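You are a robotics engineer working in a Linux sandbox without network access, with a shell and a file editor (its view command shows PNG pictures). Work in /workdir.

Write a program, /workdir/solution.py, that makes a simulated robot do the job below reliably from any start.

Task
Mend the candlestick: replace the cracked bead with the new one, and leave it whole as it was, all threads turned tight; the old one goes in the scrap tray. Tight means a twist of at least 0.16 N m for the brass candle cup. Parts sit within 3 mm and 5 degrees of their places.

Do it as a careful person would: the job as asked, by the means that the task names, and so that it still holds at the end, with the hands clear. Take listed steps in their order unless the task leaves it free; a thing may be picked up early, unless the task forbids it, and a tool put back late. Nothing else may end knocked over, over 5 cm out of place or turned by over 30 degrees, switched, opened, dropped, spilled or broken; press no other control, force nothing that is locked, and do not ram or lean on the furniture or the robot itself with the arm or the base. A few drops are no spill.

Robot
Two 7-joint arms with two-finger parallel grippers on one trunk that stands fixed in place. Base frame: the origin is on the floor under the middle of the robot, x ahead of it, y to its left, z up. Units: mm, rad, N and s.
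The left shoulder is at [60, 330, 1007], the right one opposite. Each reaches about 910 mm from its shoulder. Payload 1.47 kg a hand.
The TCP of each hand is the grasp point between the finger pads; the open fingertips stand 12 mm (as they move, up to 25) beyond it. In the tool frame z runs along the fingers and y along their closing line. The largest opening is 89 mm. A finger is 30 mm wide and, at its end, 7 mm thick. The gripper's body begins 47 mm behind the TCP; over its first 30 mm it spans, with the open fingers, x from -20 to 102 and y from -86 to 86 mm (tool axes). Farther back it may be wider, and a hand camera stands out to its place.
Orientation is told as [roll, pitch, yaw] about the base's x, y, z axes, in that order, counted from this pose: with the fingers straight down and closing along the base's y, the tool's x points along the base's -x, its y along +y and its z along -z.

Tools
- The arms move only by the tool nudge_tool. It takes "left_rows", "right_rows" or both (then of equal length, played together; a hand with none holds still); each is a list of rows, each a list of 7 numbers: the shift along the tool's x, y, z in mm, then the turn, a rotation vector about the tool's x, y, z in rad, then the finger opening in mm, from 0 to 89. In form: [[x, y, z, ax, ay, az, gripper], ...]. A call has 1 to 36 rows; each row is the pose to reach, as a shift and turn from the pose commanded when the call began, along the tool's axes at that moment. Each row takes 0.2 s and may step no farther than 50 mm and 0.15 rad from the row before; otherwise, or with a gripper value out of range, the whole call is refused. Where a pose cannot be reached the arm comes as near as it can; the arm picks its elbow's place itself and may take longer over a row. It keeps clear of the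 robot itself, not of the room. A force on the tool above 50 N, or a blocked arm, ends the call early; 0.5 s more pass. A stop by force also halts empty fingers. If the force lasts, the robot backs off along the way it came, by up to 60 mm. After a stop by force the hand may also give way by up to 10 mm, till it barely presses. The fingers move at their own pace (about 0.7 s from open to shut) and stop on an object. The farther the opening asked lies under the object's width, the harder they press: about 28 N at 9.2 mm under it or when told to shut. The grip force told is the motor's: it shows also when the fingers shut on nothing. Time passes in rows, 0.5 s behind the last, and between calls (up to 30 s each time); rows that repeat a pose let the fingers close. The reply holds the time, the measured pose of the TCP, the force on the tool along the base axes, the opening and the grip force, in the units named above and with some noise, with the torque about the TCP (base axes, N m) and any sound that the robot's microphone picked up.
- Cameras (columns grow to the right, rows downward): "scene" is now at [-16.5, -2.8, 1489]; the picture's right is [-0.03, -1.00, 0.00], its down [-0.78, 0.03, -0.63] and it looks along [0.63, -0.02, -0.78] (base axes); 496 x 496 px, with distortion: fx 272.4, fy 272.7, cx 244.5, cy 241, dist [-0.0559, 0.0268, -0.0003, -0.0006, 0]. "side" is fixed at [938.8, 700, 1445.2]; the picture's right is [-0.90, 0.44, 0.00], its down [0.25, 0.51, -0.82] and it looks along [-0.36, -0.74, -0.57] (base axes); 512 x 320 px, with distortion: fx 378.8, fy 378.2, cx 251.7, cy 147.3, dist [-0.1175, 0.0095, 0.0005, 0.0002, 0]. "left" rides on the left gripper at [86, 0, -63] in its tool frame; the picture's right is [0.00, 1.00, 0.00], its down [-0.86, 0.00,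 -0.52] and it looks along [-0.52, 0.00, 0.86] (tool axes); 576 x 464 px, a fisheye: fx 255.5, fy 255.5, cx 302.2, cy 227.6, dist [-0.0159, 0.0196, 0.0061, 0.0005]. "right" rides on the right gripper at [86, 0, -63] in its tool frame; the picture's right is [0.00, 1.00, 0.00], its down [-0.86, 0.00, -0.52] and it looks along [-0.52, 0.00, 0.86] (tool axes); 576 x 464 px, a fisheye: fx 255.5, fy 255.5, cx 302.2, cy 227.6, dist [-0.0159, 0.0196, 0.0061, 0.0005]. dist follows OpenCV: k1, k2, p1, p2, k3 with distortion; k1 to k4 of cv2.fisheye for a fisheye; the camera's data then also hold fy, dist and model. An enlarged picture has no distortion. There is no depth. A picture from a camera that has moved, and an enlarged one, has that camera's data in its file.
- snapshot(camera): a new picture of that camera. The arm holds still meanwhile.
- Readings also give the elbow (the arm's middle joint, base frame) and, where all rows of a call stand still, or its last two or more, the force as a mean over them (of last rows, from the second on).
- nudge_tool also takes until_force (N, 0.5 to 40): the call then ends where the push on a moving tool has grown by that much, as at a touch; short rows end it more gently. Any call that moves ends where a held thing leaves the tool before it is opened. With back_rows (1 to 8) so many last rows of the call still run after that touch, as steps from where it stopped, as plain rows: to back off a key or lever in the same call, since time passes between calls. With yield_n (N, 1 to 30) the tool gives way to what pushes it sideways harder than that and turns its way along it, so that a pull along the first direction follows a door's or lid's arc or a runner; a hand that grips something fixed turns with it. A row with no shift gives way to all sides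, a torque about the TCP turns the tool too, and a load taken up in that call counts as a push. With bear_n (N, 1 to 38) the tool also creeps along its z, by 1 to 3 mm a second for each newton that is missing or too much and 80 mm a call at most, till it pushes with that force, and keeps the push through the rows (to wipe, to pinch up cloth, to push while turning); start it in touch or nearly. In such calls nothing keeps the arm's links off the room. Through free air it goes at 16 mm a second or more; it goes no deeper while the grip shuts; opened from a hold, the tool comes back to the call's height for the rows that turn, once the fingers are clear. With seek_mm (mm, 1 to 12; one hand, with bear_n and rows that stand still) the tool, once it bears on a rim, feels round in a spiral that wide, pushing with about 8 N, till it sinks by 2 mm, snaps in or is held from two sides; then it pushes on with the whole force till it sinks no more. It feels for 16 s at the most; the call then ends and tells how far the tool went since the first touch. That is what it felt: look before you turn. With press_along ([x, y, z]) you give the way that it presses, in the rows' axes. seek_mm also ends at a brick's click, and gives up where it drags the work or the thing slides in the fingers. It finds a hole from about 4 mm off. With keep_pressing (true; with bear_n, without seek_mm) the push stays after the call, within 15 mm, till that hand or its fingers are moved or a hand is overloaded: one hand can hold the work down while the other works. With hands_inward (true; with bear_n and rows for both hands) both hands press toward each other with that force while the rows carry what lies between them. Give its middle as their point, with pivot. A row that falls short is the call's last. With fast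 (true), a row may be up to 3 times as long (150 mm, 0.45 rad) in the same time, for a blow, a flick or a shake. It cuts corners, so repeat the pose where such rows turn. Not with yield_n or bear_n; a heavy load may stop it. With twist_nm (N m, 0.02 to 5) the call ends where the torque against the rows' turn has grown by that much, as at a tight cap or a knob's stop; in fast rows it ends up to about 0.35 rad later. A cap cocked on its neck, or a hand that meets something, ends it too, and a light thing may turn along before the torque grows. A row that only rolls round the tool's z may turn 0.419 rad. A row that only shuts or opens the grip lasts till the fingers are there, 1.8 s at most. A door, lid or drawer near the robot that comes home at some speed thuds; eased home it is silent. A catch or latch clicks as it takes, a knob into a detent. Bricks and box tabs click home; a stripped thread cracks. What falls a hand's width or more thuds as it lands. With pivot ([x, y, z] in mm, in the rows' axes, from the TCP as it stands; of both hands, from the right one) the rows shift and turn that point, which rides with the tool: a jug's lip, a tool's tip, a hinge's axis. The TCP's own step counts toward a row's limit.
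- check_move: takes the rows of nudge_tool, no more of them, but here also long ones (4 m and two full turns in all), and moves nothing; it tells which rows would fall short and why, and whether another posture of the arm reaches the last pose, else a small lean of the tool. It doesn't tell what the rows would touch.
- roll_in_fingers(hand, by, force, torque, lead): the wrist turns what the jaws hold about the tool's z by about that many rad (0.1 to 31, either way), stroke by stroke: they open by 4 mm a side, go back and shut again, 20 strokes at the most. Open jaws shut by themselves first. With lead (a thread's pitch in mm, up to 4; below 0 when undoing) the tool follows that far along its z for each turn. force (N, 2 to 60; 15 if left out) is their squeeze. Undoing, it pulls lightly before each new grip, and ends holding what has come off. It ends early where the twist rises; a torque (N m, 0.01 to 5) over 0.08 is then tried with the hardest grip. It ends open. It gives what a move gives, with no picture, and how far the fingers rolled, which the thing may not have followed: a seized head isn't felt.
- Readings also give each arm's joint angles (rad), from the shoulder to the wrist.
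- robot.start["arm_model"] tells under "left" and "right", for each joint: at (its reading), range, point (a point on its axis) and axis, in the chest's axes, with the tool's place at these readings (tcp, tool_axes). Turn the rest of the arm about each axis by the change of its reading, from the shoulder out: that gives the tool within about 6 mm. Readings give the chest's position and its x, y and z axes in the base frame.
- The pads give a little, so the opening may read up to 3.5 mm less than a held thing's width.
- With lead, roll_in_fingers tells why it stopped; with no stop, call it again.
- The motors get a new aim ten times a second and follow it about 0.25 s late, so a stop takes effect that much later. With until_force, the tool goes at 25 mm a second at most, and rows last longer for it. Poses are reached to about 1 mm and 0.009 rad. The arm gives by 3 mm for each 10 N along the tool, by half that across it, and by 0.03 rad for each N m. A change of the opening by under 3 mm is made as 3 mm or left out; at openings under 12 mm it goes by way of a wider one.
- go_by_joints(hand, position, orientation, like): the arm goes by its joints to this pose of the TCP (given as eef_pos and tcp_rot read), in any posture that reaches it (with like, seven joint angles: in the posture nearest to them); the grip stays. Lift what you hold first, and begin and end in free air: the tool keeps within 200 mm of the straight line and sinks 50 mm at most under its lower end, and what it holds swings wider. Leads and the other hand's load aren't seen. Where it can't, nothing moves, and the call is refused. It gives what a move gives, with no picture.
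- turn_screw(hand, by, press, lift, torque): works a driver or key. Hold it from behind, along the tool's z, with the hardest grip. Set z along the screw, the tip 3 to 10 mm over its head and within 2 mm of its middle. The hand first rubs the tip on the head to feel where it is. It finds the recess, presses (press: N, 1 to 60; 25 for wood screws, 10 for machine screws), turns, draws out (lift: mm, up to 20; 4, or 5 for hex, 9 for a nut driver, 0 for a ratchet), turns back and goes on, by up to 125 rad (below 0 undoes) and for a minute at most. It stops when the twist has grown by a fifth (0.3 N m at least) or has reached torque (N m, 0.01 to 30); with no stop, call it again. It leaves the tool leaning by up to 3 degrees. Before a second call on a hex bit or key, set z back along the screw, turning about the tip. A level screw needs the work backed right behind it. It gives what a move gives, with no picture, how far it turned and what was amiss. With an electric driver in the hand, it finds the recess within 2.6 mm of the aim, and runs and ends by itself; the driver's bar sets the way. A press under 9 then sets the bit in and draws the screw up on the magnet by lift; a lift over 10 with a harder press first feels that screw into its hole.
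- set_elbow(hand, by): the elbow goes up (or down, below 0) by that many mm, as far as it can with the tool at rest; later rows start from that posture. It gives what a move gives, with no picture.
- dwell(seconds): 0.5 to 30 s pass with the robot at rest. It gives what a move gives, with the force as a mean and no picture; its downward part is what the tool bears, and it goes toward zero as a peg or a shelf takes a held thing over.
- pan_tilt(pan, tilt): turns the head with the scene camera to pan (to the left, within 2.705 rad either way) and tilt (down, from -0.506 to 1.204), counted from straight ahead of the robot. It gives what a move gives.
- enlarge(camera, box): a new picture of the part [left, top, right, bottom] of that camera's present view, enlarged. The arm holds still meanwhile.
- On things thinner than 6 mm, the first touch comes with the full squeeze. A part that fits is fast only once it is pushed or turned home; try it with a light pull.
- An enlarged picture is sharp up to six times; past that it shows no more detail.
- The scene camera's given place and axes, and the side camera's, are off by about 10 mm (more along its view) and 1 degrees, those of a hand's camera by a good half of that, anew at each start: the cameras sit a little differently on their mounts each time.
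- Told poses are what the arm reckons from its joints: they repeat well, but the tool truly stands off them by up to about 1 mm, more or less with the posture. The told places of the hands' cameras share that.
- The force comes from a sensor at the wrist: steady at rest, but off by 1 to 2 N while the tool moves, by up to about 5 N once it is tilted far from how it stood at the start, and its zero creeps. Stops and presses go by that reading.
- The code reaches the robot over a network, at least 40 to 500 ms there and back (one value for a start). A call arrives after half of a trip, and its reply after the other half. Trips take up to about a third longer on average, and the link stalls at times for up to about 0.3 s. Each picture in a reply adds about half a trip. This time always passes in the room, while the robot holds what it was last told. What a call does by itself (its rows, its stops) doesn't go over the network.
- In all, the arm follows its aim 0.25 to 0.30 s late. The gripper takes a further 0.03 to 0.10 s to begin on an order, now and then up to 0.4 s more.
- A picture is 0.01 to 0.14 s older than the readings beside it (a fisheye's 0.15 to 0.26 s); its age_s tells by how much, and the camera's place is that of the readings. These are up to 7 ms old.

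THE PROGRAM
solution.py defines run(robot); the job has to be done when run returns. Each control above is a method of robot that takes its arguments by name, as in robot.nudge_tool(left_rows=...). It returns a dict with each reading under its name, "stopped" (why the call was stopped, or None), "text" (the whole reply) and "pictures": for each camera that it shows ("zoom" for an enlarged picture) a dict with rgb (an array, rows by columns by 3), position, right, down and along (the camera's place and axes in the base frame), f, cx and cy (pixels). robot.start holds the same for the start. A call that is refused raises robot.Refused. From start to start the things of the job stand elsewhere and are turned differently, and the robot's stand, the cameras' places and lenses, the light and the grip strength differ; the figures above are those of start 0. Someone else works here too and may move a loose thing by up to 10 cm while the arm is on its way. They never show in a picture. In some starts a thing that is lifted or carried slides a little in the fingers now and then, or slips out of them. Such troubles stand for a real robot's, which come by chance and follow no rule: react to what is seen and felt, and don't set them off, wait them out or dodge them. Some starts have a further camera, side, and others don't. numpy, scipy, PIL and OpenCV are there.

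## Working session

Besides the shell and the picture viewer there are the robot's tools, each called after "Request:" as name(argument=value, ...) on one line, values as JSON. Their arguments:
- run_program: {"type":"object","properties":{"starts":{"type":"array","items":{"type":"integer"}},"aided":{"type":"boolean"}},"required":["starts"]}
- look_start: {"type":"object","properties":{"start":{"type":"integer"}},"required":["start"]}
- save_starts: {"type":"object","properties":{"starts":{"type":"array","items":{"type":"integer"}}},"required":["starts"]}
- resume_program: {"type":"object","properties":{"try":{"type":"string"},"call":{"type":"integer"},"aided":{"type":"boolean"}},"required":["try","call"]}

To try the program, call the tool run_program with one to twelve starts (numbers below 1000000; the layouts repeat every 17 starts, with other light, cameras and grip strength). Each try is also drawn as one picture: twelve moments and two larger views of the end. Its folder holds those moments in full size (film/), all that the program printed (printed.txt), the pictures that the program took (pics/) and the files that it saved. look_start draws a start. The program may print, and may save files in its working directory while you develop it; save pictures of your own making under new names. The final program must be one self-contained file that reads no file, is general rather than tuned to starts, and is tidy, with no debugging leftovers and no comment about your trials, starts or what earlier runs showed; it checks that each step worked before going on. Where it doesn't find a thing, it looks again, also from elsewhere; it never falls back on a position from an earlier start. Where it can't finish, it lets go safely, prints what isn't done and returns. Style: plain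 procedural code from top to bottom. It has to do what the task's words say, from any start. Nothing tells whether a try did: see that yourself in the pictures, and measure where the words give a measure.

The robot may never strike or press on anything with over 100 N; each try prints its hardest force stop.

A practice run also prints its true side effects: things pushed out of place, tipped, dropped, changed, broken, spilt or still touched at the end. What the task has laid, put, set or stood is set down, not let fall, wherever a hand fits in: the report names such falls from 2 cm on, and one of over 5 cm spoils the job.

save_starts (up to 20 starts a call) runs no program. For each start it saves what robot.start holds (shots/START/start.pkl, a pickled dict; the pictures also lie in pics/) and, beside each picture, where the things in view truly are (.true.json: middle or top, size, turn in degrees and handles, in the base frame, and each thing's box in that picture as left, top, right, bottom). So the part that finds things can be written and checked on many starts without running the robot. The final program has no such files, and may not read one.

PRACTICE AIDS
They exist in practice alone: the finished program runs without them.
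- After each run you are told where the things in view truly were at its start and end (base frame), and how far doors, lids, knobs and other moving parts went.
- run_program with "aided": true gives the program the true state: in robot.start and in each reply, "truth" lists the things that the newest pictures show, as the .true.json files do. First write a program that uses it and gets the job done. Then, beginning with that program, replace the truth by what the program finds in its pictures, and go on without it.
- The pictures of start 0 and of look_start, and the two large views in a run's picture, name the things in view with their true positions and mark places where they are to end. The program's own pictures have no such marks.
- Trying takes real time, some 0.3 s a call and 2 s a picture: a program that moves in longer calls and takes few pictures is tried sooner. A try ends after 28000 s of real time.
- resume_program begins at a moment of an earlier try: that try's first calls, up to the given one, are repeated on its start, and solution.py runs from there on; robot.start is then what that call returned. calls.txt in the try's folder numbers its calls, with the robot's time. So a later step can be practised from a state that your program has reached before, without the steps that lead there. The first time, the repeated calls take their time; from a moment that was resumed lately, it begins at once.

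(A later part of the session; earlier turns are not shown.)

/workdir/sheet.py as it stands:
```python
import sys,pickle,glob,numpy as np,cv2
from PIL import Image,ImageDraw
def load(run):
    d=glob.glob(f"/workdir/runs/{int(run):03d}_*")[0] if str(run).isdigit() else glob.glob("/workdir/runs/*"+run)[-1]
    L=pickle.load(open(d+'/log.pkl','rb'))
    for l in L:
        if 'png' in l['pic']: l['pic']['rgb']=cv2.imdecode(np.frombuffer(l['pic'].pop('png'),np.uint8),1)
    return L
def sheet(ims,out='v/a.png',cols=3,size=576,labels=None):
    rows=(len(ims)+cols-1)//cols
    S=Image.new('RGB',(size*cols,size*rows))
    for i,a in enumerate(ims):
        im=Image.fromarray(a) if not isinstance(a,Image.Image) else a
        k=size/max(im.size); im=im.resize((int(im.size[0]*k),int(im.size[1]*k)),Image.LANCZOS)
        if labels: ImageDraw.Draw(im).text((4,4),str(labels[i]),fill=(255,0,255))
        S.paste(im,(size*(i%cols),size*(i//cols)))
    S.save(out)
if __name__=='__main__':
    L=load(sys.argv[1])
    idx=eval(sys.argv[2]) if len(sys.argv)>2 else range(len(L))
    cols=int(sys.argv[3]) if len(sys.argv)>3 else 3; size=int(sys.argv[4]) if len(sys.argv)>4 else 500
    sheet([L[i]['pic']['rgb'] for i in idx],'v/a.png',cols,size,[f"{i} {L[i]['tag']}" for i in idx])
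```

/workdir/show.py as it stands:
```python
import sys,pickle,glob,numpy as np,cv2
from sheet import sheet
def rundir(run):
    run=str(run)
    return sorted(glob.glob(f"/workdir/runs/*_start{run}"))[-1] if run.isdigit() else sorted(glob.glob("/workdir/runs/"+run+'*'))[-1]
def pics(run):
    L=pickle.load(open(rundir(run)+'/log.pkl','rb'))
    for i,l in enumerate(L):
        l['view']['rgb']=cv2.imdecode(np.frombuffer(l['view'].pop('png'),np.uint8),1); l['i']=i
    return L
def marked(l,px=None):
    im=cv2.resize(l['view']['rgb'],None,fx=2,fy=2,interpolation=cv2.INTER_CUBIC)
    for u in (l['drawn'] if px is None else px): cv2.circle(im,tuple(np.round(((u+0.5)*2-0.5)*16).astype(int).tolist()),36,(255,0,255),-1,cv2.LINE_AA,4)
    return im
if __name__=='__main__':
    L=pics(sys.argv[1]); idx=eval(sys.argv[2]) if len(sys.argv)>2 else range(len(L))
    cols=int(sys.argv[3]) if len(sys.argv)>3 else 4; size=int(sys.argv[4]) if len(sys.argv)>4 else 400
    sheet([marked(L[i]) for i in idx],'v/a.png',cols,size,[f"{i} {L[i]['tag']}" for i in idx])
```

```bash
cd /workdir && cat src/e_job.py; cat src/dbg.py
```

```text
# ---------------------------------------------------------------- parts on the table

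def jaws_for(name):
    return PARTS[name]["width"] + 17


def leaning(name, up):
    """For a part whose axis points that way in the tool's frame: the lean to set it down with, and its tilt then."""
    upright = np.arctan2(up[0], -up[2])
    if "bead" in name:
        upright = (upright + 1) % np.pi - 1
    lean = np.clip(upright, *LEANS)
    return lean, abs(upright - lean)


def tilted(angle):
    return np.array([np.sin(angle), 0.0, np.cos(angle)])


def carrying(middle, heading):
    """The pose that holds the part with its middle at that place, as nearly upright as the hand can lean."""
    pose = make_pose(middle, heading, leaning(held["name"], held["axes"][:, 2])[0], heading)
    return shifted(pose, -axes_of(pose) @ held["middle"])


def headings(hand, place):
    return outward(hand, place) + np.linspace(-2.1, 2.1, 15)


def merit(hand, pose, width, but=None):
    """How good a pose is to work in; below zero it is too tight or too far."""
    gap = min(clearance(hand, way, width, but) for way in (pose, drawn_back(pose, 45)))
    return min(gap - 4, 30, 10 * (spare_reach(hand, pose) + 2))


def best_pose(hand, poses, width, but=None):
    """The pose with the most room, and the least turn from the hand's present heading; and its merit."""
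    merits = np.array([merit(hand, pose, width, but) for pose in poses])
    turns = np.abs(np.array(poses)[:, 3] - pose_now(hand)[3])
    best = np.argmax(merits - 3 * turns)
    return poses[best], merits[best]


def grasp_pose(name, heading, lean):
    """The pose that has a part well between the pads, with the fingers off the table now and when it is set down."""
    part, up = PARTS[name], lies[name][:, 2]
    pose = make_pose(places[name] + half_height(name, up) * UP, heading, lean, heading)
    last_lean, tilt = leaning(name, axes_of(pose).T @ up)
    points = grid((12, 0, 4), 1) + [0, 0, part["hold"] + 4]
    aside, ahead = points[:, 0], 25 - part["width"] ** 2 / 720 - points[:, 2]
    scores = np.minimum(ahead, 15 - abs(aside)) - 0.05 * abs(aside)
    for angle, axis, weight in ((lean, up, 5), (last_lean, tilted(tilt), 0.7)):
        below = ahead * np.cos(angle) + (aside + 15 * np.sign(angle)) * np.sin(angle)
        scores -= weight * np.maximum(below + 2.5 - half_height(name, axis), 0)
    return shifted(pose, -axes_of(pose) @ points[np.argmax(scores)]), tilt


def before_grasp(hand, pose):
    return within_reach(hand, shifted(drawn_back(pose, 45), 15 * UP))


def plan_grasp(robot, name):
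    """The hand and pose for a part on the table: one that can right it, with room, little lean, and the worker first."""
    place, up = places[name], lies[name][:, 2]
    plans = []
    for hand in HANDS:
        along = wrap(bearing(up) + np.array([0, np.pi]) - outward(hand, place))
        for heading in headings(hand, place) if abs(up[2]) > 0.9 else outward(hand, place) + along[abs(along) < 2.5]:
            for lean in np.linspace(*LEANS, 17):
                pose, tilt = grasp_pose(name, heading, round(lean, 1))
                good = merit(hand, pose, jaws_for(name), name)
                score = min(good, 12) + 0.1 * good - 30 * (good < 0) - 6 * abs(lean) - 4 * (abs(lean) > 0.05) - 20 * tilt
                plans.append((score + 3 * (hand == world["worker"]) - 0.3 * abs(heading - pose_now(hand)[3]), good, hand, pose))
    plans = sorted((plan for plan in plans if plan[1] > -4), key=lambda plan: -plan[0])
    for _, _, hand, pose in plans[:40]:
        rest(robot, other(hand))
        way = [overhead(hand, pose)] if is_resting(hand) else []
        if can_reach(robot, hand, [*way, before_grasp(hand, pose), pose]):
            return hand, pose
    raise Trouble(f"no hand can get at the {name}")


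def grip(robot, hand, name, middle, axes):
    """Shuts the fingers on a part and notes how it sits in them. Tells whether they have it."""
    width = set_width(robot, hand, SHUT)
    if abs(width - PARTS[name]["width"]) > 3.5:
        set_width(robot, hand, jaws_for(name))
        return False
    position, frame = tool(hand)
    held.update(name=name, hand=hand, middle=frame.T @ (middle - position) * [1, 0, 1], axes=frame.T @ axes)
    return True


def release(robot, width=None):
    hand, name = held["hand"], held["name"]
    held.clear()
    set_width(robot, hand, width or jaws_for(name))


def lower(robot, hand, depth, force):
    """Lowers the hand slowly, at most by that depth, until it touches. Tells whether it has."""
    return move(robot, hand, [shifted(pose_now(hand), -depth * UP)], SHUT, step=2, until_force=force) is not None


def pick_up(robot, name):
    """Takes a part from the table, after a last look at it."""
    lies.setdefault(name, np.eye(3))
    hand, pose = plan_grasp(robot, name)
    for _ in range(8):
        looked = hand, pose
        reach_out(robot, hand, before_grasp(hand, pose))
        seen = calibrate(robot, hand) and see_part(robot, hand, name)
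        if not seen:
            locate(robot, name)
        hand, pose = plan_grasp(robot, name)
        change = pose - looked[1]
        if not seen or hand != looked[0] or np.linalg.norm(change[:3]) > 12 or np.linalg.norm(change[3:]) > 0.35:
            continue
        move(robot, hand, [drawn_back(pose, 35)], jaws_for(name), step=10)
        blocked = move(robot, hand, [pose], jaws_for(name), step=4, rest=1, until_force=5)
        if not blocked and grip(robot, hand, name, places[name] + half_height(name, lies[name][:, 2]) * UP, lies[name]):
            del places[name], lies[name]
            move(robot, hand, [shifted(pose, 35 * UP)], SHUT, step=10)
            return
        move(robot, hand, [drawn_back(pose, 45)], jaws_for(name), step=10)
    raise Trouble(f"the {name} could not be picked up")


def choose_spot(robot):
    """A free place on the table for the part in the hand, and the pose that sets it there."""
    hand, name, cells = held["hand"], held["name"], world["cells"]
    rise = half_height(name, tilted(leaning(name, held["axes"][:, 2])[1]))
    things = columns()
    gap = np.min(apart(cells[:, None], things[:, :3]) - things[:, 3], 1) - PARTS[name]["radius"]
    room = world["room"] - PARTS[name]["radius"]
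    far = np.maximum(apart(cells, SHOULDER[world["worker"]]) - 660, 0)
    scores = np.minimum(room, 40) + 0.7 * np.minimum(gap, 50) - 0.08 * apart(cells, places["candlestick"]) - far
    scores[(room < 10) | (gap < 25) | (far > 35)] = -np.inf
    while scores.max() > -np.inf:
        place = np.r_[cells[np.argmax(scores), :2], world["table"]]
        poses = [carrying(place + rise * UP, heading) for heading in headings(hand, place)]
        for _ in range(3):
            pose, good = best_pose(hand, poses, jaws_for(name))
            if good > 4 and can_reach(robot, hand, [within_reach(hand, drawn_back(pose, 70)), pose]):
                return place, pose
            poses = [each for each in poses if abs(each[3] - pose[3]) > 0.5]
        scores[apart(cells, place) < 20] = -np.inf
    raise Trouble(f"there is no free place for the {name}")


def lay_down(robot):
    """Sets the part in the hand on a free place of the table, upright if the hand can lean that far."""
    hand, name = held["hand"], held["name"]
    for _ in range(6):
        place, pose = choose_spot(robot)
        travel(robot, hand, within_reach(hand, drawn_back(pose, 70)))
        view = shoot(robot, hand, around(place, 45, 0))
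        if sample(pale(view), project(view, place + circles([(8, 0), (PARTS[name]["radius"] + 6, 0)]))).mean() > 0.6:
            blocked = move(robot, hand, [shifted(pose, 30 * UP), shifted(pose, 12 * UP)], SHUT, step=5, until_force=5)
            if not blocked and lower(robot, hand, 22, 2.5):
                release(robot)
                places[name] = place
                move(robot, hand, [before_grasp(hand, pose)], jaws_for(name), step=10, rest=2)
                if not see_part(robot, hand, name):
                    locate(robot, name)
                return
            move(robot, hand, [shifted(pose, 55 * UP)], SHUT, step=10)
        world["room"] = np.minimum(world["room"], apart(world["cells"], place))
    raise Trouble(f"the {name} could not be set down")


def fetch(robot, name):
    """Gets a part upright into the worker's upright hand; one that lies, or stands too far, is first stood nearer."""
    for _ in range(7):
        pick_up(robot, name)
        if held["hand"] == world["worker"] and abs(leaning(name, held["axes"][:, 2])[0]) < 0.15:
            return
        lay_down(robot)
    raise Trouble(f"the {name} could not be taken upright")


def lay_in_scrap(robot):
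    """Sets the part in the hand down in the middle of the scrap tray."""
    hand, name = held["hand"], held["name"]
    for _ in range(6):
        tray = places["scrap tray"]
        middle = tray + (4 + PARTS[name]["height"] / 2) * UP
        for lean in (0, 0.15, 0.3, 0.45):
            poses = [make_pose(middle, heading, lean, outward(hand, tray)) for heading in headings(hand, tray)]
            pose, good = best_pose(hand, [shifted(p, -axes_of(p) @ held["middle"]) for p in poses], jaws_for(name), "scrap tray")
            if good > 0:
                break
        travel(robot, hand, within_reach(hand, shifted(pose, 110 * UP)))
        place = spot(shoot(robot, hand), "scrap tray", tray, 140)
        if place is None:
            locate(robot, "scrap tray")
            continue
        places["scrap tray"] = place
        if apart(place, tray) > 12:
            continue
        pose = shifted(pose, place - tray)
        move(robot, hand, [shifted(pose, 45 * UP)], SHUT, step=15)
        if not move(robot, hand, [shifted(pose, 12 * UP)], SHUT, step=4, until_force=4) and lower(robot, hand, 20, 2.5):
            release(robot, PARTS[name]["width"] + 10)
            places[name] = place
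            move(robot, hand, [shifted(pose, 70 * UP)], PARTS[name]["width"] + 10, step=10, rest=2)
            if spot(shoot(robot, hand, around(place, 70, 30)), name, place, 26) is None:
                raise Lost(f"the {name} is not in the scrap tray")
            return
        move(robot, hand, [shifted(pose, 60 * UP)], SHUT, step=10)
    raise Trouble(f"the {name} could not be put in the scrap tray")


# ---------------------------------------------------------------- parts on the rod

def over_rod(heading):
    """The pose from which the worker's camera sees the rod's tip past the load, or past the empty fingers."""
    if held:
        return carrying(places["candlestick"] + (ROD_HEIGHT + 26 + PARTS[held["name"]]["height"] / 2) * UP, heading)
    return make_pose(places["candlestick"] + 232 * UP, heading)


def see_stick(robot, offset=None):
    """Takes the worker over the candlestick, wherever that now stands, and measures its place.

    The offset is the hand's heading from straight outward; without it the hand turns as little as it can.
    """
    hand = world["worker"]
    if offset is None:
        offset = np.clip(pose_now(hand)[3] - outward(hand, places["candlestick"]), -2.1, 2.1)
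    for _ in range(6):
        stick = places["candlestick"]
        reach_out(robot, hand, within_reach(hand, over_rod(outward(hand, stick) + offset)))
        view = shoot(robot, hand, np.vstack([stick_points(), load_points(hand)]) if held else stick_points())
        if fit_stick([view], 9, 0, 0.4):
            if apart(places["candlestick"], stick) < 6:
                return view
            continue
        place = spot(shoot(robot, hand), "candlestick", stick, 140)
        if place is None:
            locate(robot, "candlestick")
        elif apart(place, stick) > 8:
            places["candlestick"] = place
        else:
            offset -= 0.9 * np.sign(offset + 1e-3)
    raise Trouble("the candlestick does not look as it should")


def leave_rod(robot, name):
    hand = world["worker"]
    move(robot, hand, [over_rod(pose_now(hand)[3])], jaws_for(name), step=10)


def grip_on_rod(robot, name, offset=None):
    """Grips the topmost part of the candlestick."""
    hand, part = world["worker"], PARTS[name]
    for _ in range(3):
        see_stick(robot, offset)
        middle = places["candlestick"] + part["seat"] * UP
        pose = make_pose(middle + part["hold"] * UP, pose_now(hand)[3])
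        move(robot, hand, [shifted(pose, (part["height"] / 2 + 12) * UP)], jaws_for(name), step=10)
        if not move(robot, hand, [shifted(pose, 3 * UP)], jaws_for(name), step=4, until_force=4):
            settle(robot, hand, pose, jaws_for(name), 0.6)
            if grip(robot, hand, name, middle, np.eye(3)):
                return
        leave_rod(robot, name)
    raise Trouble(f"the {name} could not be gripped")


def lift_off_rod(robot):
    """Slides the part in the hand off the rod, and checks by its weight that nothing has come along."""
    hand, name = held["hand"], held["name"]
    start = pose_now(hand)
    rise = places["candlestick"][2] + ROD_HEIGHT + 26 + PARTS[name]["height"] / 2 - hold_in_view(hand)[0][2]
    move(robot, hand, [shifted(start, rise * UP)], SHUT, step=4, rest=3)
    if now[hand + "_force"][2] < -5:
        move(robot, hand, [start], SHUT, step=4)
        raise Trouble(f"the {name} sticks on the rod")
    if name in stack:
        stack.remove(name)


def put_on_rod(robot):
    """Guides the part in the hand down the rod until it rests."""
    hand, name = held["hand"], held["name"]
    part = PARTS[name]
    entry = 4 if name == "candle cup" else 9
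    for miss in ([0, 0], [0, 0], [1.5, 0], [-1.5, 0], [0, 1.2], [0, -1.2], [3, 0], [-3, 0]):
        examine_load(see_stick(robot))
        heading = pose_now(hand)[3]
        aim = places["candlestick"] + miss[0] * level(heading) + miss[1] * level(heading + np.pi / 2)
        mouth = aim + (ROD_HEIGHT + part["height"] / 2) * UP
        settle(robot, hand, carrying(mouth + 5 * UP, heading), SHUT, 0.35)
        lower(robot, hand, 5 + entry + 3, 6)
        if hold_in_view(hand)[0][2] < mouth[2] - entry:
            if name != "candle cup":
                move(robot, hand, [carrying(aim + (part["seat"] + 4) * UP, heading)], SHUT, step=4, until_force=6)
                lower(robot, hand, 8, 3)
            if hold_in_view(hand)[0][2] < aim[2] + part["seat"] + (7 if name == "candle cup" else 4):
                stack.append(name)
                return
        lift_off_rod(robot)
    raise Trouble(f"the {name} does not go on the rod")


# ---------------------------------------------------------------- the candle cup's thread

def hold_foot(robot):
    """The free hand presses the foot down with its shut fingertips, so that it cannot turn with the cup."""
    hand, stick = other(world["worker"]), places["candlestick"]
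    ahead = outward(hand, stick)
    poses = []
    for toward in ahead + np.array([0, 0.25, -0.25, 0.5, -0.5]):
        for side in (1, -1):
            poses.append(drawn_back(make_pose(stick + 12 * UP - 33 * level(toward), toward + side * np.pi / 2, 0.7, toward), 25))
    pose = max(poses, key=lambda pose: merit(hand, pose, 0, "candlestick") - 5 * abs(wrap(bearing(axes_of(pose)[:, 2]) - ahead)))
    near = shifted(drawn_back(pose, 130), 15 * UP)
    travel(robot, hand, overhead(hand, near), SHUT)
    travel(robot, hand, near, SHUT)
    world["steadied"] = True
    blocked = move(robot, hand, [shifted(pose, 14 * UP)], SHUT, step=8, until_force=5)
    if blocked or not lower(robot, hand, 22, 5):
        raise Trouble("the foot could not be held")
    nudge(robot, hand, np.zeros((8, 7)), bear_n=12, keep_pressing=True, press_along=(tool(hand)[1].T @ -UP).tolist())


def free_foot(robot):
    if world["steadied"]:
        hand = other(world["worker"])
        pose = shifted(pose_now(hand), 18 * UP)
        move(robot, hand, [pose, drawn_back(pose, 130)], SHUT, step=15)
        world["steadied"] = False
        rest(robot, hand)


def roll(robot, angle, count):
    """Turns the gripped cup clockwise by that angle in so many rows, following its thread."""
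    angles = np.linspace(0, angle, count + 1)[1:]
    nudge(robot, held["hand"], [[0, 0, each * PITCH / (2 * np.pi), 0, 0, each, SHUT] for each in angles])


def regrip_cup(robot, offset):
    """Takes a new grip on the cup, with the hand's heading that far from straight outward."""
    hand, name, stick = world["worker"], "candle cup", places["candlestick"]
    pose = make_pose(tool(hand)[0], outward(hand, stick) + offset)
    pose[2] = min(pose[2], stick[2] + PARTS[name]["seat"] + PARTS[name]["hold"] + 4)
    held.clear()
    set_width(robot, hand, jaws_for(name))
    settle(robot, hand, pose, jaws_for(name), 0.7)
    if not grip(robot, hand, name, pose[:3] - PARTS[name]["hold"] * UP, np.eye(3)):
        raise Lost("the candle cup is no longer between the fingers")


def undo_thread(robot):
    """Turns the cup back, stroke by stroke, until a light pull lifts it."""
    hand = world["worker"]
    for stroke in range(14):
        if stroke:
            regrip_cup(robot, -2.1)
        roll(robot, -4.1, 28)
        pose = pose_now(hand)
        stopped = move(robot, hand, [shifted(pose, 4.8 * UP)], SHUT, step=0.8, rest=1, until_force=4)
        if tool(hand)[0][2] > pose[2] + 2.5:
            return
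        if not stopped:
            nudge(robot, hand, [[0, 0, 4.8, 0, 0, 0, SHUT]])
    raise Trouble("the candle cup does not come off its thread")


def run_down(robot):
    """Turns the cup lightly until the twist rises. Returns how far the fingers have rolled."""
    held.clear()
    rolled = 0.0
    for _ in range(4):
        reply = note(robot.roll_in_fingers(hand=world["worker"], by=31, force=15, lead=PITCH, torque=0.06))
        rolled += float(reply["fingers rolled"])
        if "rose" in reply["text"]:
            return rolled
    raise Trouble("the candle cup does not run down its thread")


def tighten(robot):
    """Turns the cup on by small steps until the wrist feels the twist."""
    hand = world["worker"]
    for _ in range(3):
        regrip_cup(robot, 0.8)
        idle = now[hand + "_wrist_torque"][2]
        for _ in range(25):
            roll(robot, 0.06, 4)
            if now[hand + "_wrist_torque"][2] - max(idle, 0) > TWIST:
                return
    raise Trouble("the candle cup does not get tight")


# ---------------------------------------------------------------- the job

def survey(robot):
    """Finds the things, and measures the candlestick, the table's height and the worker's camera."""
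    for hand in HANDS:
        unfold(robot, hand)
    view = overview(robot, 0.0)
    for name in ("candlestick", "scrap tray", "new bead"):
        for place in best_places(view, name, table_cells(), 1):
            places[name] = place
    first = dict(places)
    for _ in range(3):
        locate(robot, "candlestick")
        hand = world["worker"] = nearer_hand(places["candlestick"])
        views = []
        for offset in (1.6, 0, -1.6):
            reach_out(robot, hand, within_reach(hand, over_rod(outward(hand, places["candlestick"]) + offset)))
            calibrate(robot, hand)
            views.append(shoot(robot, hand, stick_points()))
        if "fingers" in cameras[hand] and fit_stick(views, 15, 6, 0.2):
            break
    else:
        raise Trouble("the candlestick could not be measured")
    for _ in range(3):
        fit_mount(hand, [cameras[hand]["fingers"], *views], 0, 0.3)
        views = [mounted(each) for each in views]
        fit_stick(views, 0, 1, 0.2)
    world["table"] = places["candlestick"][2]
    shift = places["candlestick"] - first.get("candlestick", places["candlestick"])
    shift[:2] *= np.linalg.norm(shift) < 45
    cameras["scene"]["shift"] = shift
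    places.update({name: place + shift for name, place in first.items() if name != "candlestick"})
    map_table(dict(view, position=view["position"] + shift))


def take(robot, name):
    """Gets a part off the rod, or off the table if it has fallen there."""
    if name not in stack:
        pick_up(robot, name)
        return
    if name == "candle cup":
        grip_on_rod(robot, name, -2.1)
        hold_foot(robot)
        undo_thread(robot)
        free_foot(robot)
    else:
        grip_on_rod(robot, name)
    lift_off_rod(robot)


def set_aside(robot, name):
    take(robot, name)
    lay_down(robot)


def scrap(robot, name):
    locate(robot, "scrap tray")
    take(robot, name)
    lay_in_scrap(robot)


def put_on(robot, name):
    if name not in stack:
        if name not in lies:
            locate(robot, name)
        fetch(robot, name)
        put_on_rod(robot)
        release(robot)
        leave_rod(robot, name)
    height = height_on_rod(see_stick(robot), name)
    if height is None:
        places[name] = places["candlestick"]
        raise Lost(f"the {name} is not on the rod")


def screw_on(robot, name):
    if name in stack:
        grip_on_rod(robot, name)
    else:
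        fetch(robot, name)
        put_on_rod(robot)
    hold_foot(robot)
    run_down(robot)
    tighten(robot)
    release(robot)
    leave_rod(robot, name)
    free_foot(robot)
    height = height_on_rod(see_stick(robot), name)
    if height is None or height > 3:
        raise Trouble(f"the {name} is not down on its seat")


def recover(robot, name):
    """Finds a lost part: on the rod, or else on the table."""
    free_foot(robot)
    if name in stack:
        stack.remove(name)
    where = places.pop(name, places["candlestick"])
    for hand in HANDS:
        if not is_resting(hand):
            travel(robot, hand, overhead(hand, pose_now(hand)), now[hand + "_width"])
    if height_on_rod(see_stick(robot), name) is not None:
        stack.append(name)
    else:
        places[name] = where
        lies.pop(name, None)
        locate(robot, name)


def carry_out(robot, step, name):
    for _ in range(5):
        try:
            return step(robot, name)
        except Lost as loss:
            print(f"Looking again: {loss}.")
            recover(robot, name)
    raise Trouble(f"the {name} keeps getting lost")


def let_go(robot):
    """Leaves a held part on the table or on the rod, and takes both hands clear."""
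    free_foot(robot)
    if held and held["name"] not in stack:
        try:
            lay_down(robot)
        except Trouble as trouble:
            print(f"Letting go on the spot: {trouble}.")
    if held:
        lower(robot, held["hand"], tool(held["hand"])[0][2] - world["table"], 3)
        release(robot)
    rest(robot, *HANDS)


def run(robot):
    note(robot.start)
    world.update(table=USUAL_TABLE_HEIGHT, steadied=False)
    stack[:] = ["cracked bead", "red bead", "drip pan", "candle cup"]
    for camera, picture in robot.start["pictures"].items():
        cameras[camera] = dict(whole=picture, gain=white_balance(picture["rgb"]), mount=(LENS_PLACE, LENS_AXES), shift=np.zeros(3))
    steps = [(set_aside, "candle cup"), (set_aside, "drip pan"), (set_aside, "red bead"), (scrap, "cracked bead"),
             (put_on, "new bead"), (put_on, "red bead"), (put_on, "drip pan"), (screw_on, "candle cup")]
    try:
        survey(robot)
        while steps:
            carry_out(robot, *steps[0])
            steps.pop(0)
        print("The candlestick is mended.")
    except (Trouble, robot.Refused) as trouble:
        print(f"Stopped: {trouble}. Not done:", "; ".join(f"{step.__name__.replace('_', ' ')} the {name}" for step, name in steps))
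    try:
        let_go(robot)
    except (Trouble, robot.Refused) as trouble:
        print(f"The hands may not be clear: {trouble}.")


# ---------------------------------------------------------------- practice only
import pickle, time, traceback, copy
np.set_printoptions(suppress=True,linewidth=200,precision=2)
LOG=[]; TRUE={}; N=[0]; CHAIN=[]
OUT=open('log.txt','w')
def dbg(*a): print(*a,file=OUT,flush=True)
def state():
    cams={k:{a:(b if a not in('whole','fingers') else {x:y for x,y in b.items() if x!='rgb'}) for a,b in v.items()} for k,v in cameras.items()}
    return copy.deepcopy(dict(now=now,world={k:v for k,v in world.items() if k not in('cells','room')},places=places,lies=lies,stack=stack,held=held,cameras=cams))
class Spy:
    def __init__(s,robot):
        s.r=robot; s.start=robot.start; s.Refused=robot.Refused
        for t in robot.start.get('truth',[]) or []: TRUE[t['name']]=t
    def __getattr__(s,name):
        f=getattr(s.r,name)
        def g(**kw):
            try: r=f(**kw)
            except s.Refused as e:
                dbg('  REFUSED',name,e); raise
            if name=='check_move':
                dbg('     check',r['text'][:230]); return r
            N[0]+=1
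            for t in r.get('truth',[]) or []:
                if 'centre' in t or 'centre' not in TRUE.get(t['name'],{}): TRUE[t['name']]=t
            s.truth=r.get('truth')
            if name not in('enlarge','snapshot'):
                h=kw.get('hand') or ('left' if 'left_rows' in kw else 'right')
                ex=[l for l in r['text'].split('\n') if not l.startswith(('left_','right_','time_s','chest','head pan','left joints','right joints'))]
                o={k:v for k,v in kw.items() if not k.endswith('_rows') and k not in('hand','like','press_along','position','orientation')}
                dbg(f"    #{N[0]} {name[:5]} {h[0]} t{r.get('time_s')}",r.get(h+'_eef_pos'),r.get(h+'_tcp_rot'),'F',r.get(h+'_force'),'T',r.get(h+'_wrist_torque'),'w',r.get(h+'_width'),'g',r.get(h+'_grip_force'),'q',np.round(r.get(h+'_joint angles',[]),1).tolist(),o or '',ex or '')
            return r
        return g
_shoot=shoot
def shoot(robot,camera,points=None):
    v=_shoot(robot,camera,points); w=dict(v); w['png']=cv2.imencode('.jpg',w.pop('rgb'),[cv2.IMWRITE_JPEG_QUALITY,97])[1].tobytes()
    v['index']=len(LOG); LOG.append(dict(tag=f"{N[0]} "+'>'.join(CHAIN[-2:]),view=w,state=state(),truth=robot.truth,drawn=[]))
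    dbg(f"   pic {v['index']} #{N[0]} {camera}",'>'.join(CHAIN)); return v
_fit=fit_edges
def fit_edges(views,outline,origin,axes,*a,**k):
    o,x,m=_fit(views,outline,origin,axes,*a,**k)
    for v in views:
        if 'index' in v: LOG[v['index']]['drawn']=project(v,outline(v,o,x)[0])
    if not(CHAIN[-1]=='fit_part' and len(a[-1])!=4): dbg('     fit',CHAIN[-1],[v.get('index') for v in views],o,np.degrees(x[:2,2]),round(float(m),2))
    return o,x,m
_best=best_places
def best_places(view,name,cells,count):
    r=_best(view,name,cells,count); dbg('     blob',view.get('index'),name,[p.round().tolist() for p in r],round(float(BS[0]),2)); return r
_bs=blob_scores; BS=[0]
def blob_scores(*a):
    r=_bs(*a); BS[0]=r.max(); return r
def traced(name):
    f=globals()[name]
    def g(*a,**k):
        CHAIN.append(name); loud=name not in QUIET
        if loud: dbg(' '*len(CHAIN)+'>',name,[x for x in a if isinstance(x,str)],f'#{N[0]}')
        try:
            r=f(*a,**k)
            if name=='examine_load': dbg('     load',held['name'],held['middle'],np.degrees(held['axes'][:2,2]),r)
            if name=='choose_spot': dbg('     spot',r[0],r[1][3:])
            if name=='plan_grasp': dbg('     plan',r)
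            if name=='height_on_rod': dbg('     height',a[1],r)
            if name=='see_part': dbg('     part',a[2],r,places[a[2]],lies.get(a[2],np.eye(3))[:,2])
            if name=='run_down': dbg('     rolled',r)
            return r
        except Exception as e:
            dbg(' '*len(CHAIN)+'!',name,repr(e)); raise
        finally: CHAIN.pop()
    g.__name__=name; globals()[name]=g
QUIET='fit_stick fit_part fit_mount examine_load choose_spot plan_grasp see_part see_stick calibrate height_on_rod'.split()
for _n in QUIET+'survey locate pick_up lay_down grip_on_rod lift_off_rod lay_in_scrap put_on_rod hold_foot undo_thread run_down tighten recover let_go'.split()+EXTRA:
    traced(_n)
_run=run
def run(robot):
    try: _run(Spy(robot))
    except Exception: print(traceback.format_exc()[-700:]); dbg(traceback.format_exc())
    pickle.dump(LOG,open('log.pkl','wb'))
```

```bash
cd /workdir && ls runs | tail -8 && cat lg.py rep.py && grep -n -A12 "> hold_foot" runs/025_start9/log.txt | cut -c1-260 | head -60
```

```text
023_start8
023_start9
024_start2
024_start3
024_start8
024_start9
025_start3
025_start9
import sys,re
from show import rundir
a,b=int(sys.argv[2]),int(sys.argv[3]); n=0
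for l in open(rundir(sys.argv[1])+'/log.txt'):
    m=re.match(r'\s+#(\d+) ',l)
    if m: n=int(m[1])
    if a<=n<=b:
        l=l.strip().replace(', ',',')
        if 'q' not in sys.argv[4:]: l=re.sub(r' q \[[^\]]*\]','',l)
        if 'r' not in sys.argv[4:]: l=re.sub(r'\] \[[^\]]*\] F','] F',l)
        if l.startswith('pic'): l=' '.join(l.split()[:2])
        print(l.replace('nudge ','').replace("'until_force'",'u')[:330])
import sys,re,glob,os
def report(d):
    T=open(d+'/log.txt').read(); L=T.split('\n'); out=[os.path.basename(d)]
    cnt=lambda k: len(re.findall(r'> '+k+r' ',T))
    out.append(' '.join(f"{k[:7]}={cnt(k)}" for k in('locate','pick_up','lay_down','grip_on_rod','lift_off_rod','recover')))
    out.append('looks stick/part=%d/%d'%(len(re.findall(r'pic .*see_stick$',T,re.M)),len(re.findall(r'pic .*see_part$',T,re.M))))
    m=lambda k:[float(l.split()[-1]) for l in L if l.strip().startswith('fit '+k)]
    s=m('fit_stick'); out.append('survey %s stick %.2f'%(s[6:8],min(s[8:] or [9])))
    out.append('mount %s'%m('fit_mount'))
    out.append('part<.9 %s'%[x for x in m('fit_part') if x<.9][:12])
    out.append('h %s'%[round(float(x),1) if x!='None' else x for x in re.findall(r'height .* (\S+)$',T,re.M)])
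    out.append('rolled %s'%[x[:4] for x in re.findall(r'     rolled (\S+)',T)])
    if '> tighten' in T:
        t=T[T.rindex('> tighten'):]; out.append('tw %s'%re.findall(r'T \[\S+ \S+ (\S+)\] w 2\d',t.split('> let_go')[0])[-4:])
    out.append('blobmin %.2f'%min([float(l.split()[-1]) for l in L if ' blob ' in l and '[]' not in l] or [9]))
    out.append('short %d'%T.count('would fall short'))
    print(' | '.join(out))
    print('    load',[re.sub(r'\s+',' ',x) for x in re.findall(r'load \w+ \w+ (\[.*\]) None',T)])
    for l in L:
        if l.strip().startswith('!') or 'heard' in l or 'REFUSED' in l or 'left the tool' in l or 'blocked' in l or 'short by' in l and '#' in l: print('    ',re.sub(r' F \[.*\] w| q \[[^\]]*\]','',l.strip())[:200])
for a in sys.argv[1:]:
    for d in sorted(glob.glob('/workdir/runs/'+a+'*')): report(d)
44: > hold_foot [] #22
45-    #23 nudge l t43.1 [569.3, -4.2, 1039.5] [0.703, 0.004, -2.154] F [-0.3, 0.1, -0.5] T [-0.07, -0.06, -0.01] w 0.0 g 22.8 q [-0.5, 0.1, 1.1, 2.1, -0.2, 0.3, 1.7]  
46-    #24 nudge l t45.5 [566.9, -4.5, 883.6] [0.696, -0.002, -2.154] F [-0.3, 0.4, -0.4] T [-0.09, -0.07, -0.02] w 0.0 g 22.8 q [0.2, 0.4, 0.2, 2.1, -1.1, -0.0, 2.6]  
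47-    #25 nudge l t51.4 [637.9, -52.3, 784.2] [0.702, 0.003, -2.153] F [-0.1, 0.4, -0.6] T [-0.1, -0.06, -0.04] w 0.0 g 22.7 q [0.4, 0.8, 0.0, 1.7, -1.4, -0.1, 2.8] {'until_force': 5} 
48-    #26 nudge l t54.1 [637.8, -52.3, 771.2] [0.705, 0.004, -2.155] F [-0.1, 0.3, -0.5] T [-0.08, -0.06, -0.02] w 0.0 g 22.6 q [0.5, 0.8, -0.1, 1.6, -1.5, -0.1, 3.0] {'until_force': 5} ["stopped in row 10 (left hand): the force on the tool changed by as much
49-    #27 nudge l t56.3 [638.0, -52.2, 771.0] [0.71, 0.0, -2.156] F [-6.6, 4.8, 12.1] T [-0.14, -0.02, -0.03] w 0.0 g 23.2 q [0.6, 0.8, -0.1, 1.6, -1.5, -0.2, 3.1] {'bear_n': 12, 'keep_pressing': True} 
50- > undo_thread [] #27
51-    #28 nudge r t62.6 [678.2, -78.3, 938.3] [0.002, 0.0, -0.761] F [1.7, 0.3, 0.0] T [0.02, 0.03, 0.03] w 28.4 g 28.1 q [0.1, 0.8, 0.5, 1.0, -0.3, 1.4, -1.8]  
52-    #29 nudge r t64.3 [678.2, -78.3, 938.3] [0.002, 0.0, -0.763] F [1.6, -0.3, 0.0] T [0.02, 0.05, 0.02] w 28.4 g 27.7 q [0.1, 0.8, 0.5, 1.0, -0.3, 1.4, -1.8] {'until_force': 4} ["stopped in row 5 (right hand): the force on the tool changed by as much as wa
53-    #30 nudge r t65.3 [678.5, -79.2, 938.2] [0.002, -0.001, -0.754] F [0.1, -0.1, 0.0] T [0.01, 0.02, 0.0] w 44.8 g 0.0 q [0.1, 0.8, 0.5, 1.0, -0.3, 1.4, -1.9]  
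54-    #31 nudge r t69.7 [677.7, -77.9, 937.7] [0.0, -0.003, -3.065] F [-0.3, -0.1, -0.3] T [0.01, -0.04, 0.0] w 44.8 g 0.1 q [0.3, 0.8, 0.1, 1.0, -0.0, 1.4, 0.3]  
55-    #32 nudge r t73.3 [678.5, -79.0, 939.2] [0.0, -0.002, 1.43] F [-0.1, -0.3, 0.0] T [0.05, -0.01, 0.0] w 44.8 g 0.1 q [0.5, 0.8, -0.2, 1.0, 0.2, 1.4, 2.0]  
56-    #33 nudge r t74.6 [677.9, -77.8, 937.8] [0.0, 0.0, 1.431] F [0.1, -0.1, 0.1] T [0.02, 0.02, 0.0] w 44.8 g 0.0 q [0.5, 0.8, -0.2, 1.0, 0.2, 1.4, 2.0]  
--
377: > hold_foot [] #214
378-    #215 nudge l t482.3 [570.5, -5.2, 1038.6] [0.698, -0.002, -2.152] F [-0.1, 0.1, -0.1] T [-0.04, -0.02, -0.01] w 0.0 g 22.5 q [-0.3, 0.1, 0.9, 2.1, -0.1, 0.3, 1.7]  
379-    #216 nudge l t484.8 [570.2, -5.5, 883.7] [0.704, 0.001, -2.152] F [-0.3, 0.2, -0.2] T [-0.04, -0.06, 0.01] w 0.0 g 22.7 q [0.3, 0.4, 0.1, 2.1, -1.1, -0.1, 2.5]  
380-    #217 nudge l t490.7 [640.3, -51.1, 784.0] [0.7, 0.002, -2.152] F [-0.2, 0.0, -0.2] T [-0.03, -0.03, -0.01] w 0.0 g 23.1 q [0.5, 0.8, -0.1, 1.7, -1.1, -0.1, 2.6] {'until_force': 5} 
381-    #218 nudge l t493.2 [640.4, -51.9, 771.0] [0.7, 0.002, -2.152] F [-0.5, 0.5, 0.2] T [-0.03, -0.06, 0.01] w 0.0 g 22.3 q [0.6, 0.8, -0.2, 1.7, -1.1, -0.2, 2.6] {'until_force': 5} ["stopped in row 10 (left hand): the force on the tool changed by as much 
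382-    #219 nudge l t495.5 [640.3, -51.9, 770.8] [0.71, 0.002, -2.154] F [-6.6, 4.5, 12.0] T [-0.05, -0.01, 0.0] w 0.0 g 22.3 q [0.6, 0.8, -0.2, 1.7, -1.1, -0.2, 2.6] {'bear_n': 12, 'keep_pressing': True} 
383- > run_down [] #219
384-    #220 roll_ r t564.9 [681.7, -80.0, 939.3] [0.005, -0.016, 3.021] F [0.3, 0.1, -0.1] T [-0.02, 0.04, 0.01] w 43.2 g 0.0 q [0.3, 0.8, 0.1, 0.9, -0.1, 1.4, 0.5] {'by': 31, 'force': 15, 'lead': 1.0, 'torque': 0.06} ['fingers rolled: 15.149', 'strokes: 8']
385-    #221 roll_ r t620.0 [682.2, -80.4, 937.2] [-0.005, -0.023, -2.339] F [0.3, 0.3, 0.1] T [-0.05, 0.06, 0.01] w 42.1 g 0.1 q [0.3, 0.8, 0.2, 0.9, -0.1, 1.4, -0.4] {'by': 31, 'force': 15, 'lead': 1.0, 'torque': 0.06} ['fingers rolled: 9.006', 'strokes: 7',
386-     rolled 24.155
387- > tighten [] #221
388-    #222 nudge r t620.9 [681.9, -80.3, 937.4] [-0.005, -0.023, -2.339] F [0.3, 0.2, 0.1] T [-0.04, 0.05, 0.01] w 45.1 g 0.1 q [0.3, 0.8, 0.2, 0.9, -0.1, 1.4, -0.4]  
389-    #223 nudge r t622.5 [682.4, -80.4, 937.1] [-0.002, -0.005, -1.962] F [0.1, 0.3, 0.0] T [-0.05, 0.03, 0.0] w 45.1 g 0.0 q [0.2, 0.8, 0.3, 1.0, -0.2, 1.4, -0.7]  
```

```bash
cd /workdir && cat t7.py show.py; ls runs/025_start9; cat runs/025_start9/printed.txt
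```

```text
import sys
from show import *
exec(open('final.py').read())
np.set_printoptions(suppress=True,linewidth=200,precision=2)
rng=np.random.default_rng(0)
import copy
def restore(l):
    S=copy.deepcopy(l['state'])
    for k in('now','world','places','held','cameras'): globals()[k].clear(); globals()[k].update(S[k])
    stack[:]=S['stack']
_fe=fit_edges; METS=[]
def fit_edges(*a,**k):
    r=_fe(*a,**k); METS.append(r[2]); return r
mode=sys.argv[1]
for run in sys.argv[2:]:
    for l in pics(run):
        v=l['view']; restore(l); R=[]
        if mode=='hand' and held and 'put_on_rod' in l['tag']:
            n=held['name']; hold={'new bead':16,'red bead':15,'drip pan':18.5,'candle cup':21}[n]
            for k in range(5):
                restore(l); held['middle']=np.array([0,0,hold])+rng.uniform(-3,3,3)*[1,0,1]; held['axes']=turn(rng.normal(0,.03,3)*[0,1,0])@np.diag([1.,-1,-1]); examine_load(v)
                R.append([*(held['middle']-[0,0,hold]),*np.degrees(held['axes'][:2,2]),METS[-1]])
        if mode=='table' and 'see_part' in l['tag']:
            n=min((n for n in places if n in PARTS),key=lambda n:np.linalg.norm(project(v,places[n])-np.array(v['rgb'].shape[1::-1])/2))
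            for k in range(4):
                restore(l); g=places[n].copy(); places[n]=g+rng.uniform(-8,8,3)*[1,1,0]; shoot=lambda *a:v; ok=see_part(None,'',n)
                R.append([*(places[n]-[g[0],g[1],740]),ok,METS[-1] if METS else 0])
        if mode=='stick' and 'see_stick' in l['tag'] and l['i']%2==0:
            n=str(len(stack))
            for k in range(3):
                restore(l); g=places['candlestick'].copy(); places['candlestick']=g+rng.uniform(-6,6,3)*[1,1,0]; ok=fit_stick([v],9,0)
                R.append([*(places['candlestick']-g)[:2],ok,*METS[-2:]])
        if R: R=np.array(R,float); print(run[-2:],l['i'],n,np.median(R,0),'range',np.ptp(R,axis=0))
import sys,pickle,glob,numpy as np,cv2
from sheet import sheet
def rundir(run):
    run=str(run)
    return sorted(glob.glob(f"/workdir/runs/*_start{run}"))[-1] if run.isdigit() else sorted(glob.glob("/workdir/runs/"+run+'*'))[-1]
def pics(run):
    L=pickle.load(open(rundir(run)+'/log.pkl','rb'))
    for i,l in enumerate(L):
        l['view']['rgb']=cv2.imdecode(np.frombuffer(l['view'].pop('png'),np.uint8),1); l['i']=i
    return L
def marked(l,px=None):
    im=cv2.resize(l['view']['rgb'],None,fx=2,fy=2,interpolation=cv2.INTER_CUBIC)
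    for u in (l['drawn'] if px is None else px): cv2.circle(im,tuple(np.round(((u+0.5)*2-0.5)*16).astype(int).tolist()),36,(255,0,255),-1,cv2.LINE_AA,4)
    return im
if __name__=='__main__':
    L=pics(sys.argv[1]); idx=eval(sys.argv[2]) if len(sys.argv)>2 else range(len(L))
    cols=int(sys.argv[3]) if len(sys.argv)>3 else 4; size=int(sys.argv[4]) if len(sys.argv)>4 else 400
    sheet([marked(L[i]) for i in idx],'v/a.png',cols,size,[f"{i} {L[i]['tag']}" for i in idx])
calls.txt
film
film.png
log.pkl
log.txt
pics
printed.txt
solution.py
The candlestick is mended.
```

```bash
cd /workdir && export OMP_NUM_THREADS=1 && grep -n "see_part\|part \|plan " runs/025_start9/log.txt | cut -c1-200 | head -60; python3 show.py 9 "[21,22,23,24,25,26,27,28]" 4 400
```

```text
107:   pic 9 #80 right lay_down>see_part
109:     fit fit_part [9] [ 693.73 -188.28  757.86] [ 0.3  -0.33] 0.99
110:     part candle cup True [ 693.73 -188.28  738.75] [ 0.01 -0.01  1.  ]
131:   pic 12 #94 right lay_down>see_part
133:     fit fit_part [12] [578.59 -13.53 746.36] [-0.01 -0.1 ] 0.97
134:     part drip pan True [578.59 -13.53 738.81] [-0. -0.  1.]
156:   pic 15 #109 right lay_down>see_part
158:     fit fit_part [15] [ 613.07 -168.46  751.91] [1.09 0.04] 1.0
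159:     part red bead True [ 613.07 -168.46  738.61] [0.02 0.   1.  ]
199:     plan ('left', array([856.88,  82.44, 769.18,   0.  ,   0.  ,  -0.7 ]))
201:   pic 22 #136 left pick_up>see_part
203:     fit fit_part [22] [858.86  82.22 760.93] [ 0.24 -0.52] 1.0
204:     part new bead True [858.86  82.22 746.24] [ 0.   -0.01  1.  ]
206:     plan ('left', array([855.5 ,  83.26, 776.7 ,  -0.3 ,  -0.18,  -0.57]))
208:   pic 23 #138 left pick_up>see_part
210:     fit fit_part [23] [858.88  82.1  759.12] [ 1.09 -0.31] 1.0
211:     part new bead True [858.88  82.1  744.26] [ 0.02 -0.01  1.  ]
213:     plan ('left', array([855.52,  83.14, 774.89,  -0.3 ,  -0.18,  -0.57]))
228:   pic 25 #150 left lay_down>see_part
230:     fit fit_part [25] [ 638.48 -253.86  746.45] [ 2.11 -1.28] 0.65
231:     fit fit_part [25] [ 638.48 -253.86  746.45] [-2.11  1.27] 0.63
232:     fit fit_part [25] [ 638.31 -253.68  744.75] [  3.04 -57.1 ] 0.55
233:     fit fit_part [25] [ 638.15 -253.74  747.27] [ 26.03 -50.92] 0.58
234:     fit fit_part [25] [ 638.58 -253.31  746.99] [ 38.19 -42.69] 0.54
235:     fit fit_part [25] [ 638.48 -253.21  746.75] [ 53.61 -20.07] 0.57
236:     fit fit_part [25] [ 638.26 -253.79  747.36] [57.22 -2.69] 0.63
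237:     fit fit_part [25] [ 638.19 -253.44  744.62] [53.68 19.97] 0.54
238:     fit fit_part [25] [ 638.18 -253.54  744.38] [40.18 40.68] 0.55
239:     fit fit_part [25] [ 638.59 -253.72  747.4 ] [24.21 51.82] 0.58
240:     fit fit_part [25] [ 638.31 -253.67  744.74] [-2.99 57.1 ] 0.54
241:     fit fit_part [25] [ 638.48 -253.69  749.65] [-25.44  51.15] 0.6
242:     fit fit_part [25] [ 638.59 -253.34  747.05] [-37.14  43.59] 0.52
243:     fit fit_part [25] [ 638.52 -253.21  746.97] [-53.46  20.49] 0.56
244:     fit fit_part [25] [ 638.26 -253.81  747.39] [-57.27   1.54] 0.6
245:     fit fit_part [25] [ 638.3  -253.86  747.36] [-53.65 -20.03] 0.62
246:     fit fit_part [25] [ 638.19 -253.57  744.72] [-40.95 -39.89] 0.55
247:     fit fit_part [25] [ 638.62 -253.7   747.23] [-21.87 -52.82] 0.57
248:     part new bead True [ 638.48 -253.86  731.17] [ 0.04 -0.02  1.  ]
253:     plan ('right', array([ 638.48, -253.86,  760.45,   -1.67,    0.  ,    0.  ]))
256:   pic 26 #155 right pick_up>see_part
258:     fit fit_part [26] [ 637.97 -253.93  753.84] [0.31 1.52] 1.0
259:     part new bead True [ 637.97 -253.93  738.85] [0.01 0.03 1.  ]
261:     plan ('right', array([ 637.97, -253.93,  767.84,   -1.67,    0.  ,    0.  ]))
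271:     fit fit_part [27] [680.02 -78.26 949.36] [-0.28 -0.79] 1.0
285:     fit fit_part [28] [680.89 -79.61 854.09] [0.22 0.71] 0.97
289:     plan ('right', array([ 613.07, -168.46,  766.91,   -1.22,    0.  ,    0.  ]))
291:   pic 29 #173 right pick_up>see_part
293:     fit fit_part [29] [ 612.84 -168.05  752.46] [ 0.65 -1.16] 1.0
294:     part red bead True [ 612.84 -168.05  739.1 ] [ 0.01 -0.02  1.  ]
296:     plan ('right', array([ 612.84, -168.05,  767.46,   -1.22,    0.  ,    0.  ]))
306:     fit fit_part [30] [680.15 -80.73 950.26] [-0.1   0.03] 0.97
318:     fit fit_part [31] [681.33 -79.5  882.29] [ 0.2  -0.16] 0.95
322:     plan ('right', array([578.59, -13.53, 763.86,   0.25,   0.  ,   0.  ]))
324:   pic 32 #189 right pick_up>see_part
326:     fit fit_part [32] [578.53 -13.37 746.98] [-0.02 -0.11] 0.95
327:     part drip pan True [578.53 -13.37 739.43] [-0. -0.  1.]
329:     plan ('right', array([578.53, -13.37, 764.48,   0.25,   0.  ,   0.  ]))
339:     fit fit_part [33] [680.65 -80.06 943.15] [-0.26 -0.14] 0.9
351:     fit fit_part [34] [681.1  -78.12 901.32] [-0.03 -0.15] 0.89
355:     plan ('right', array([ 693.73, -188.28,  776.86,   -0.68,    0.  ,    0.  ]))
```

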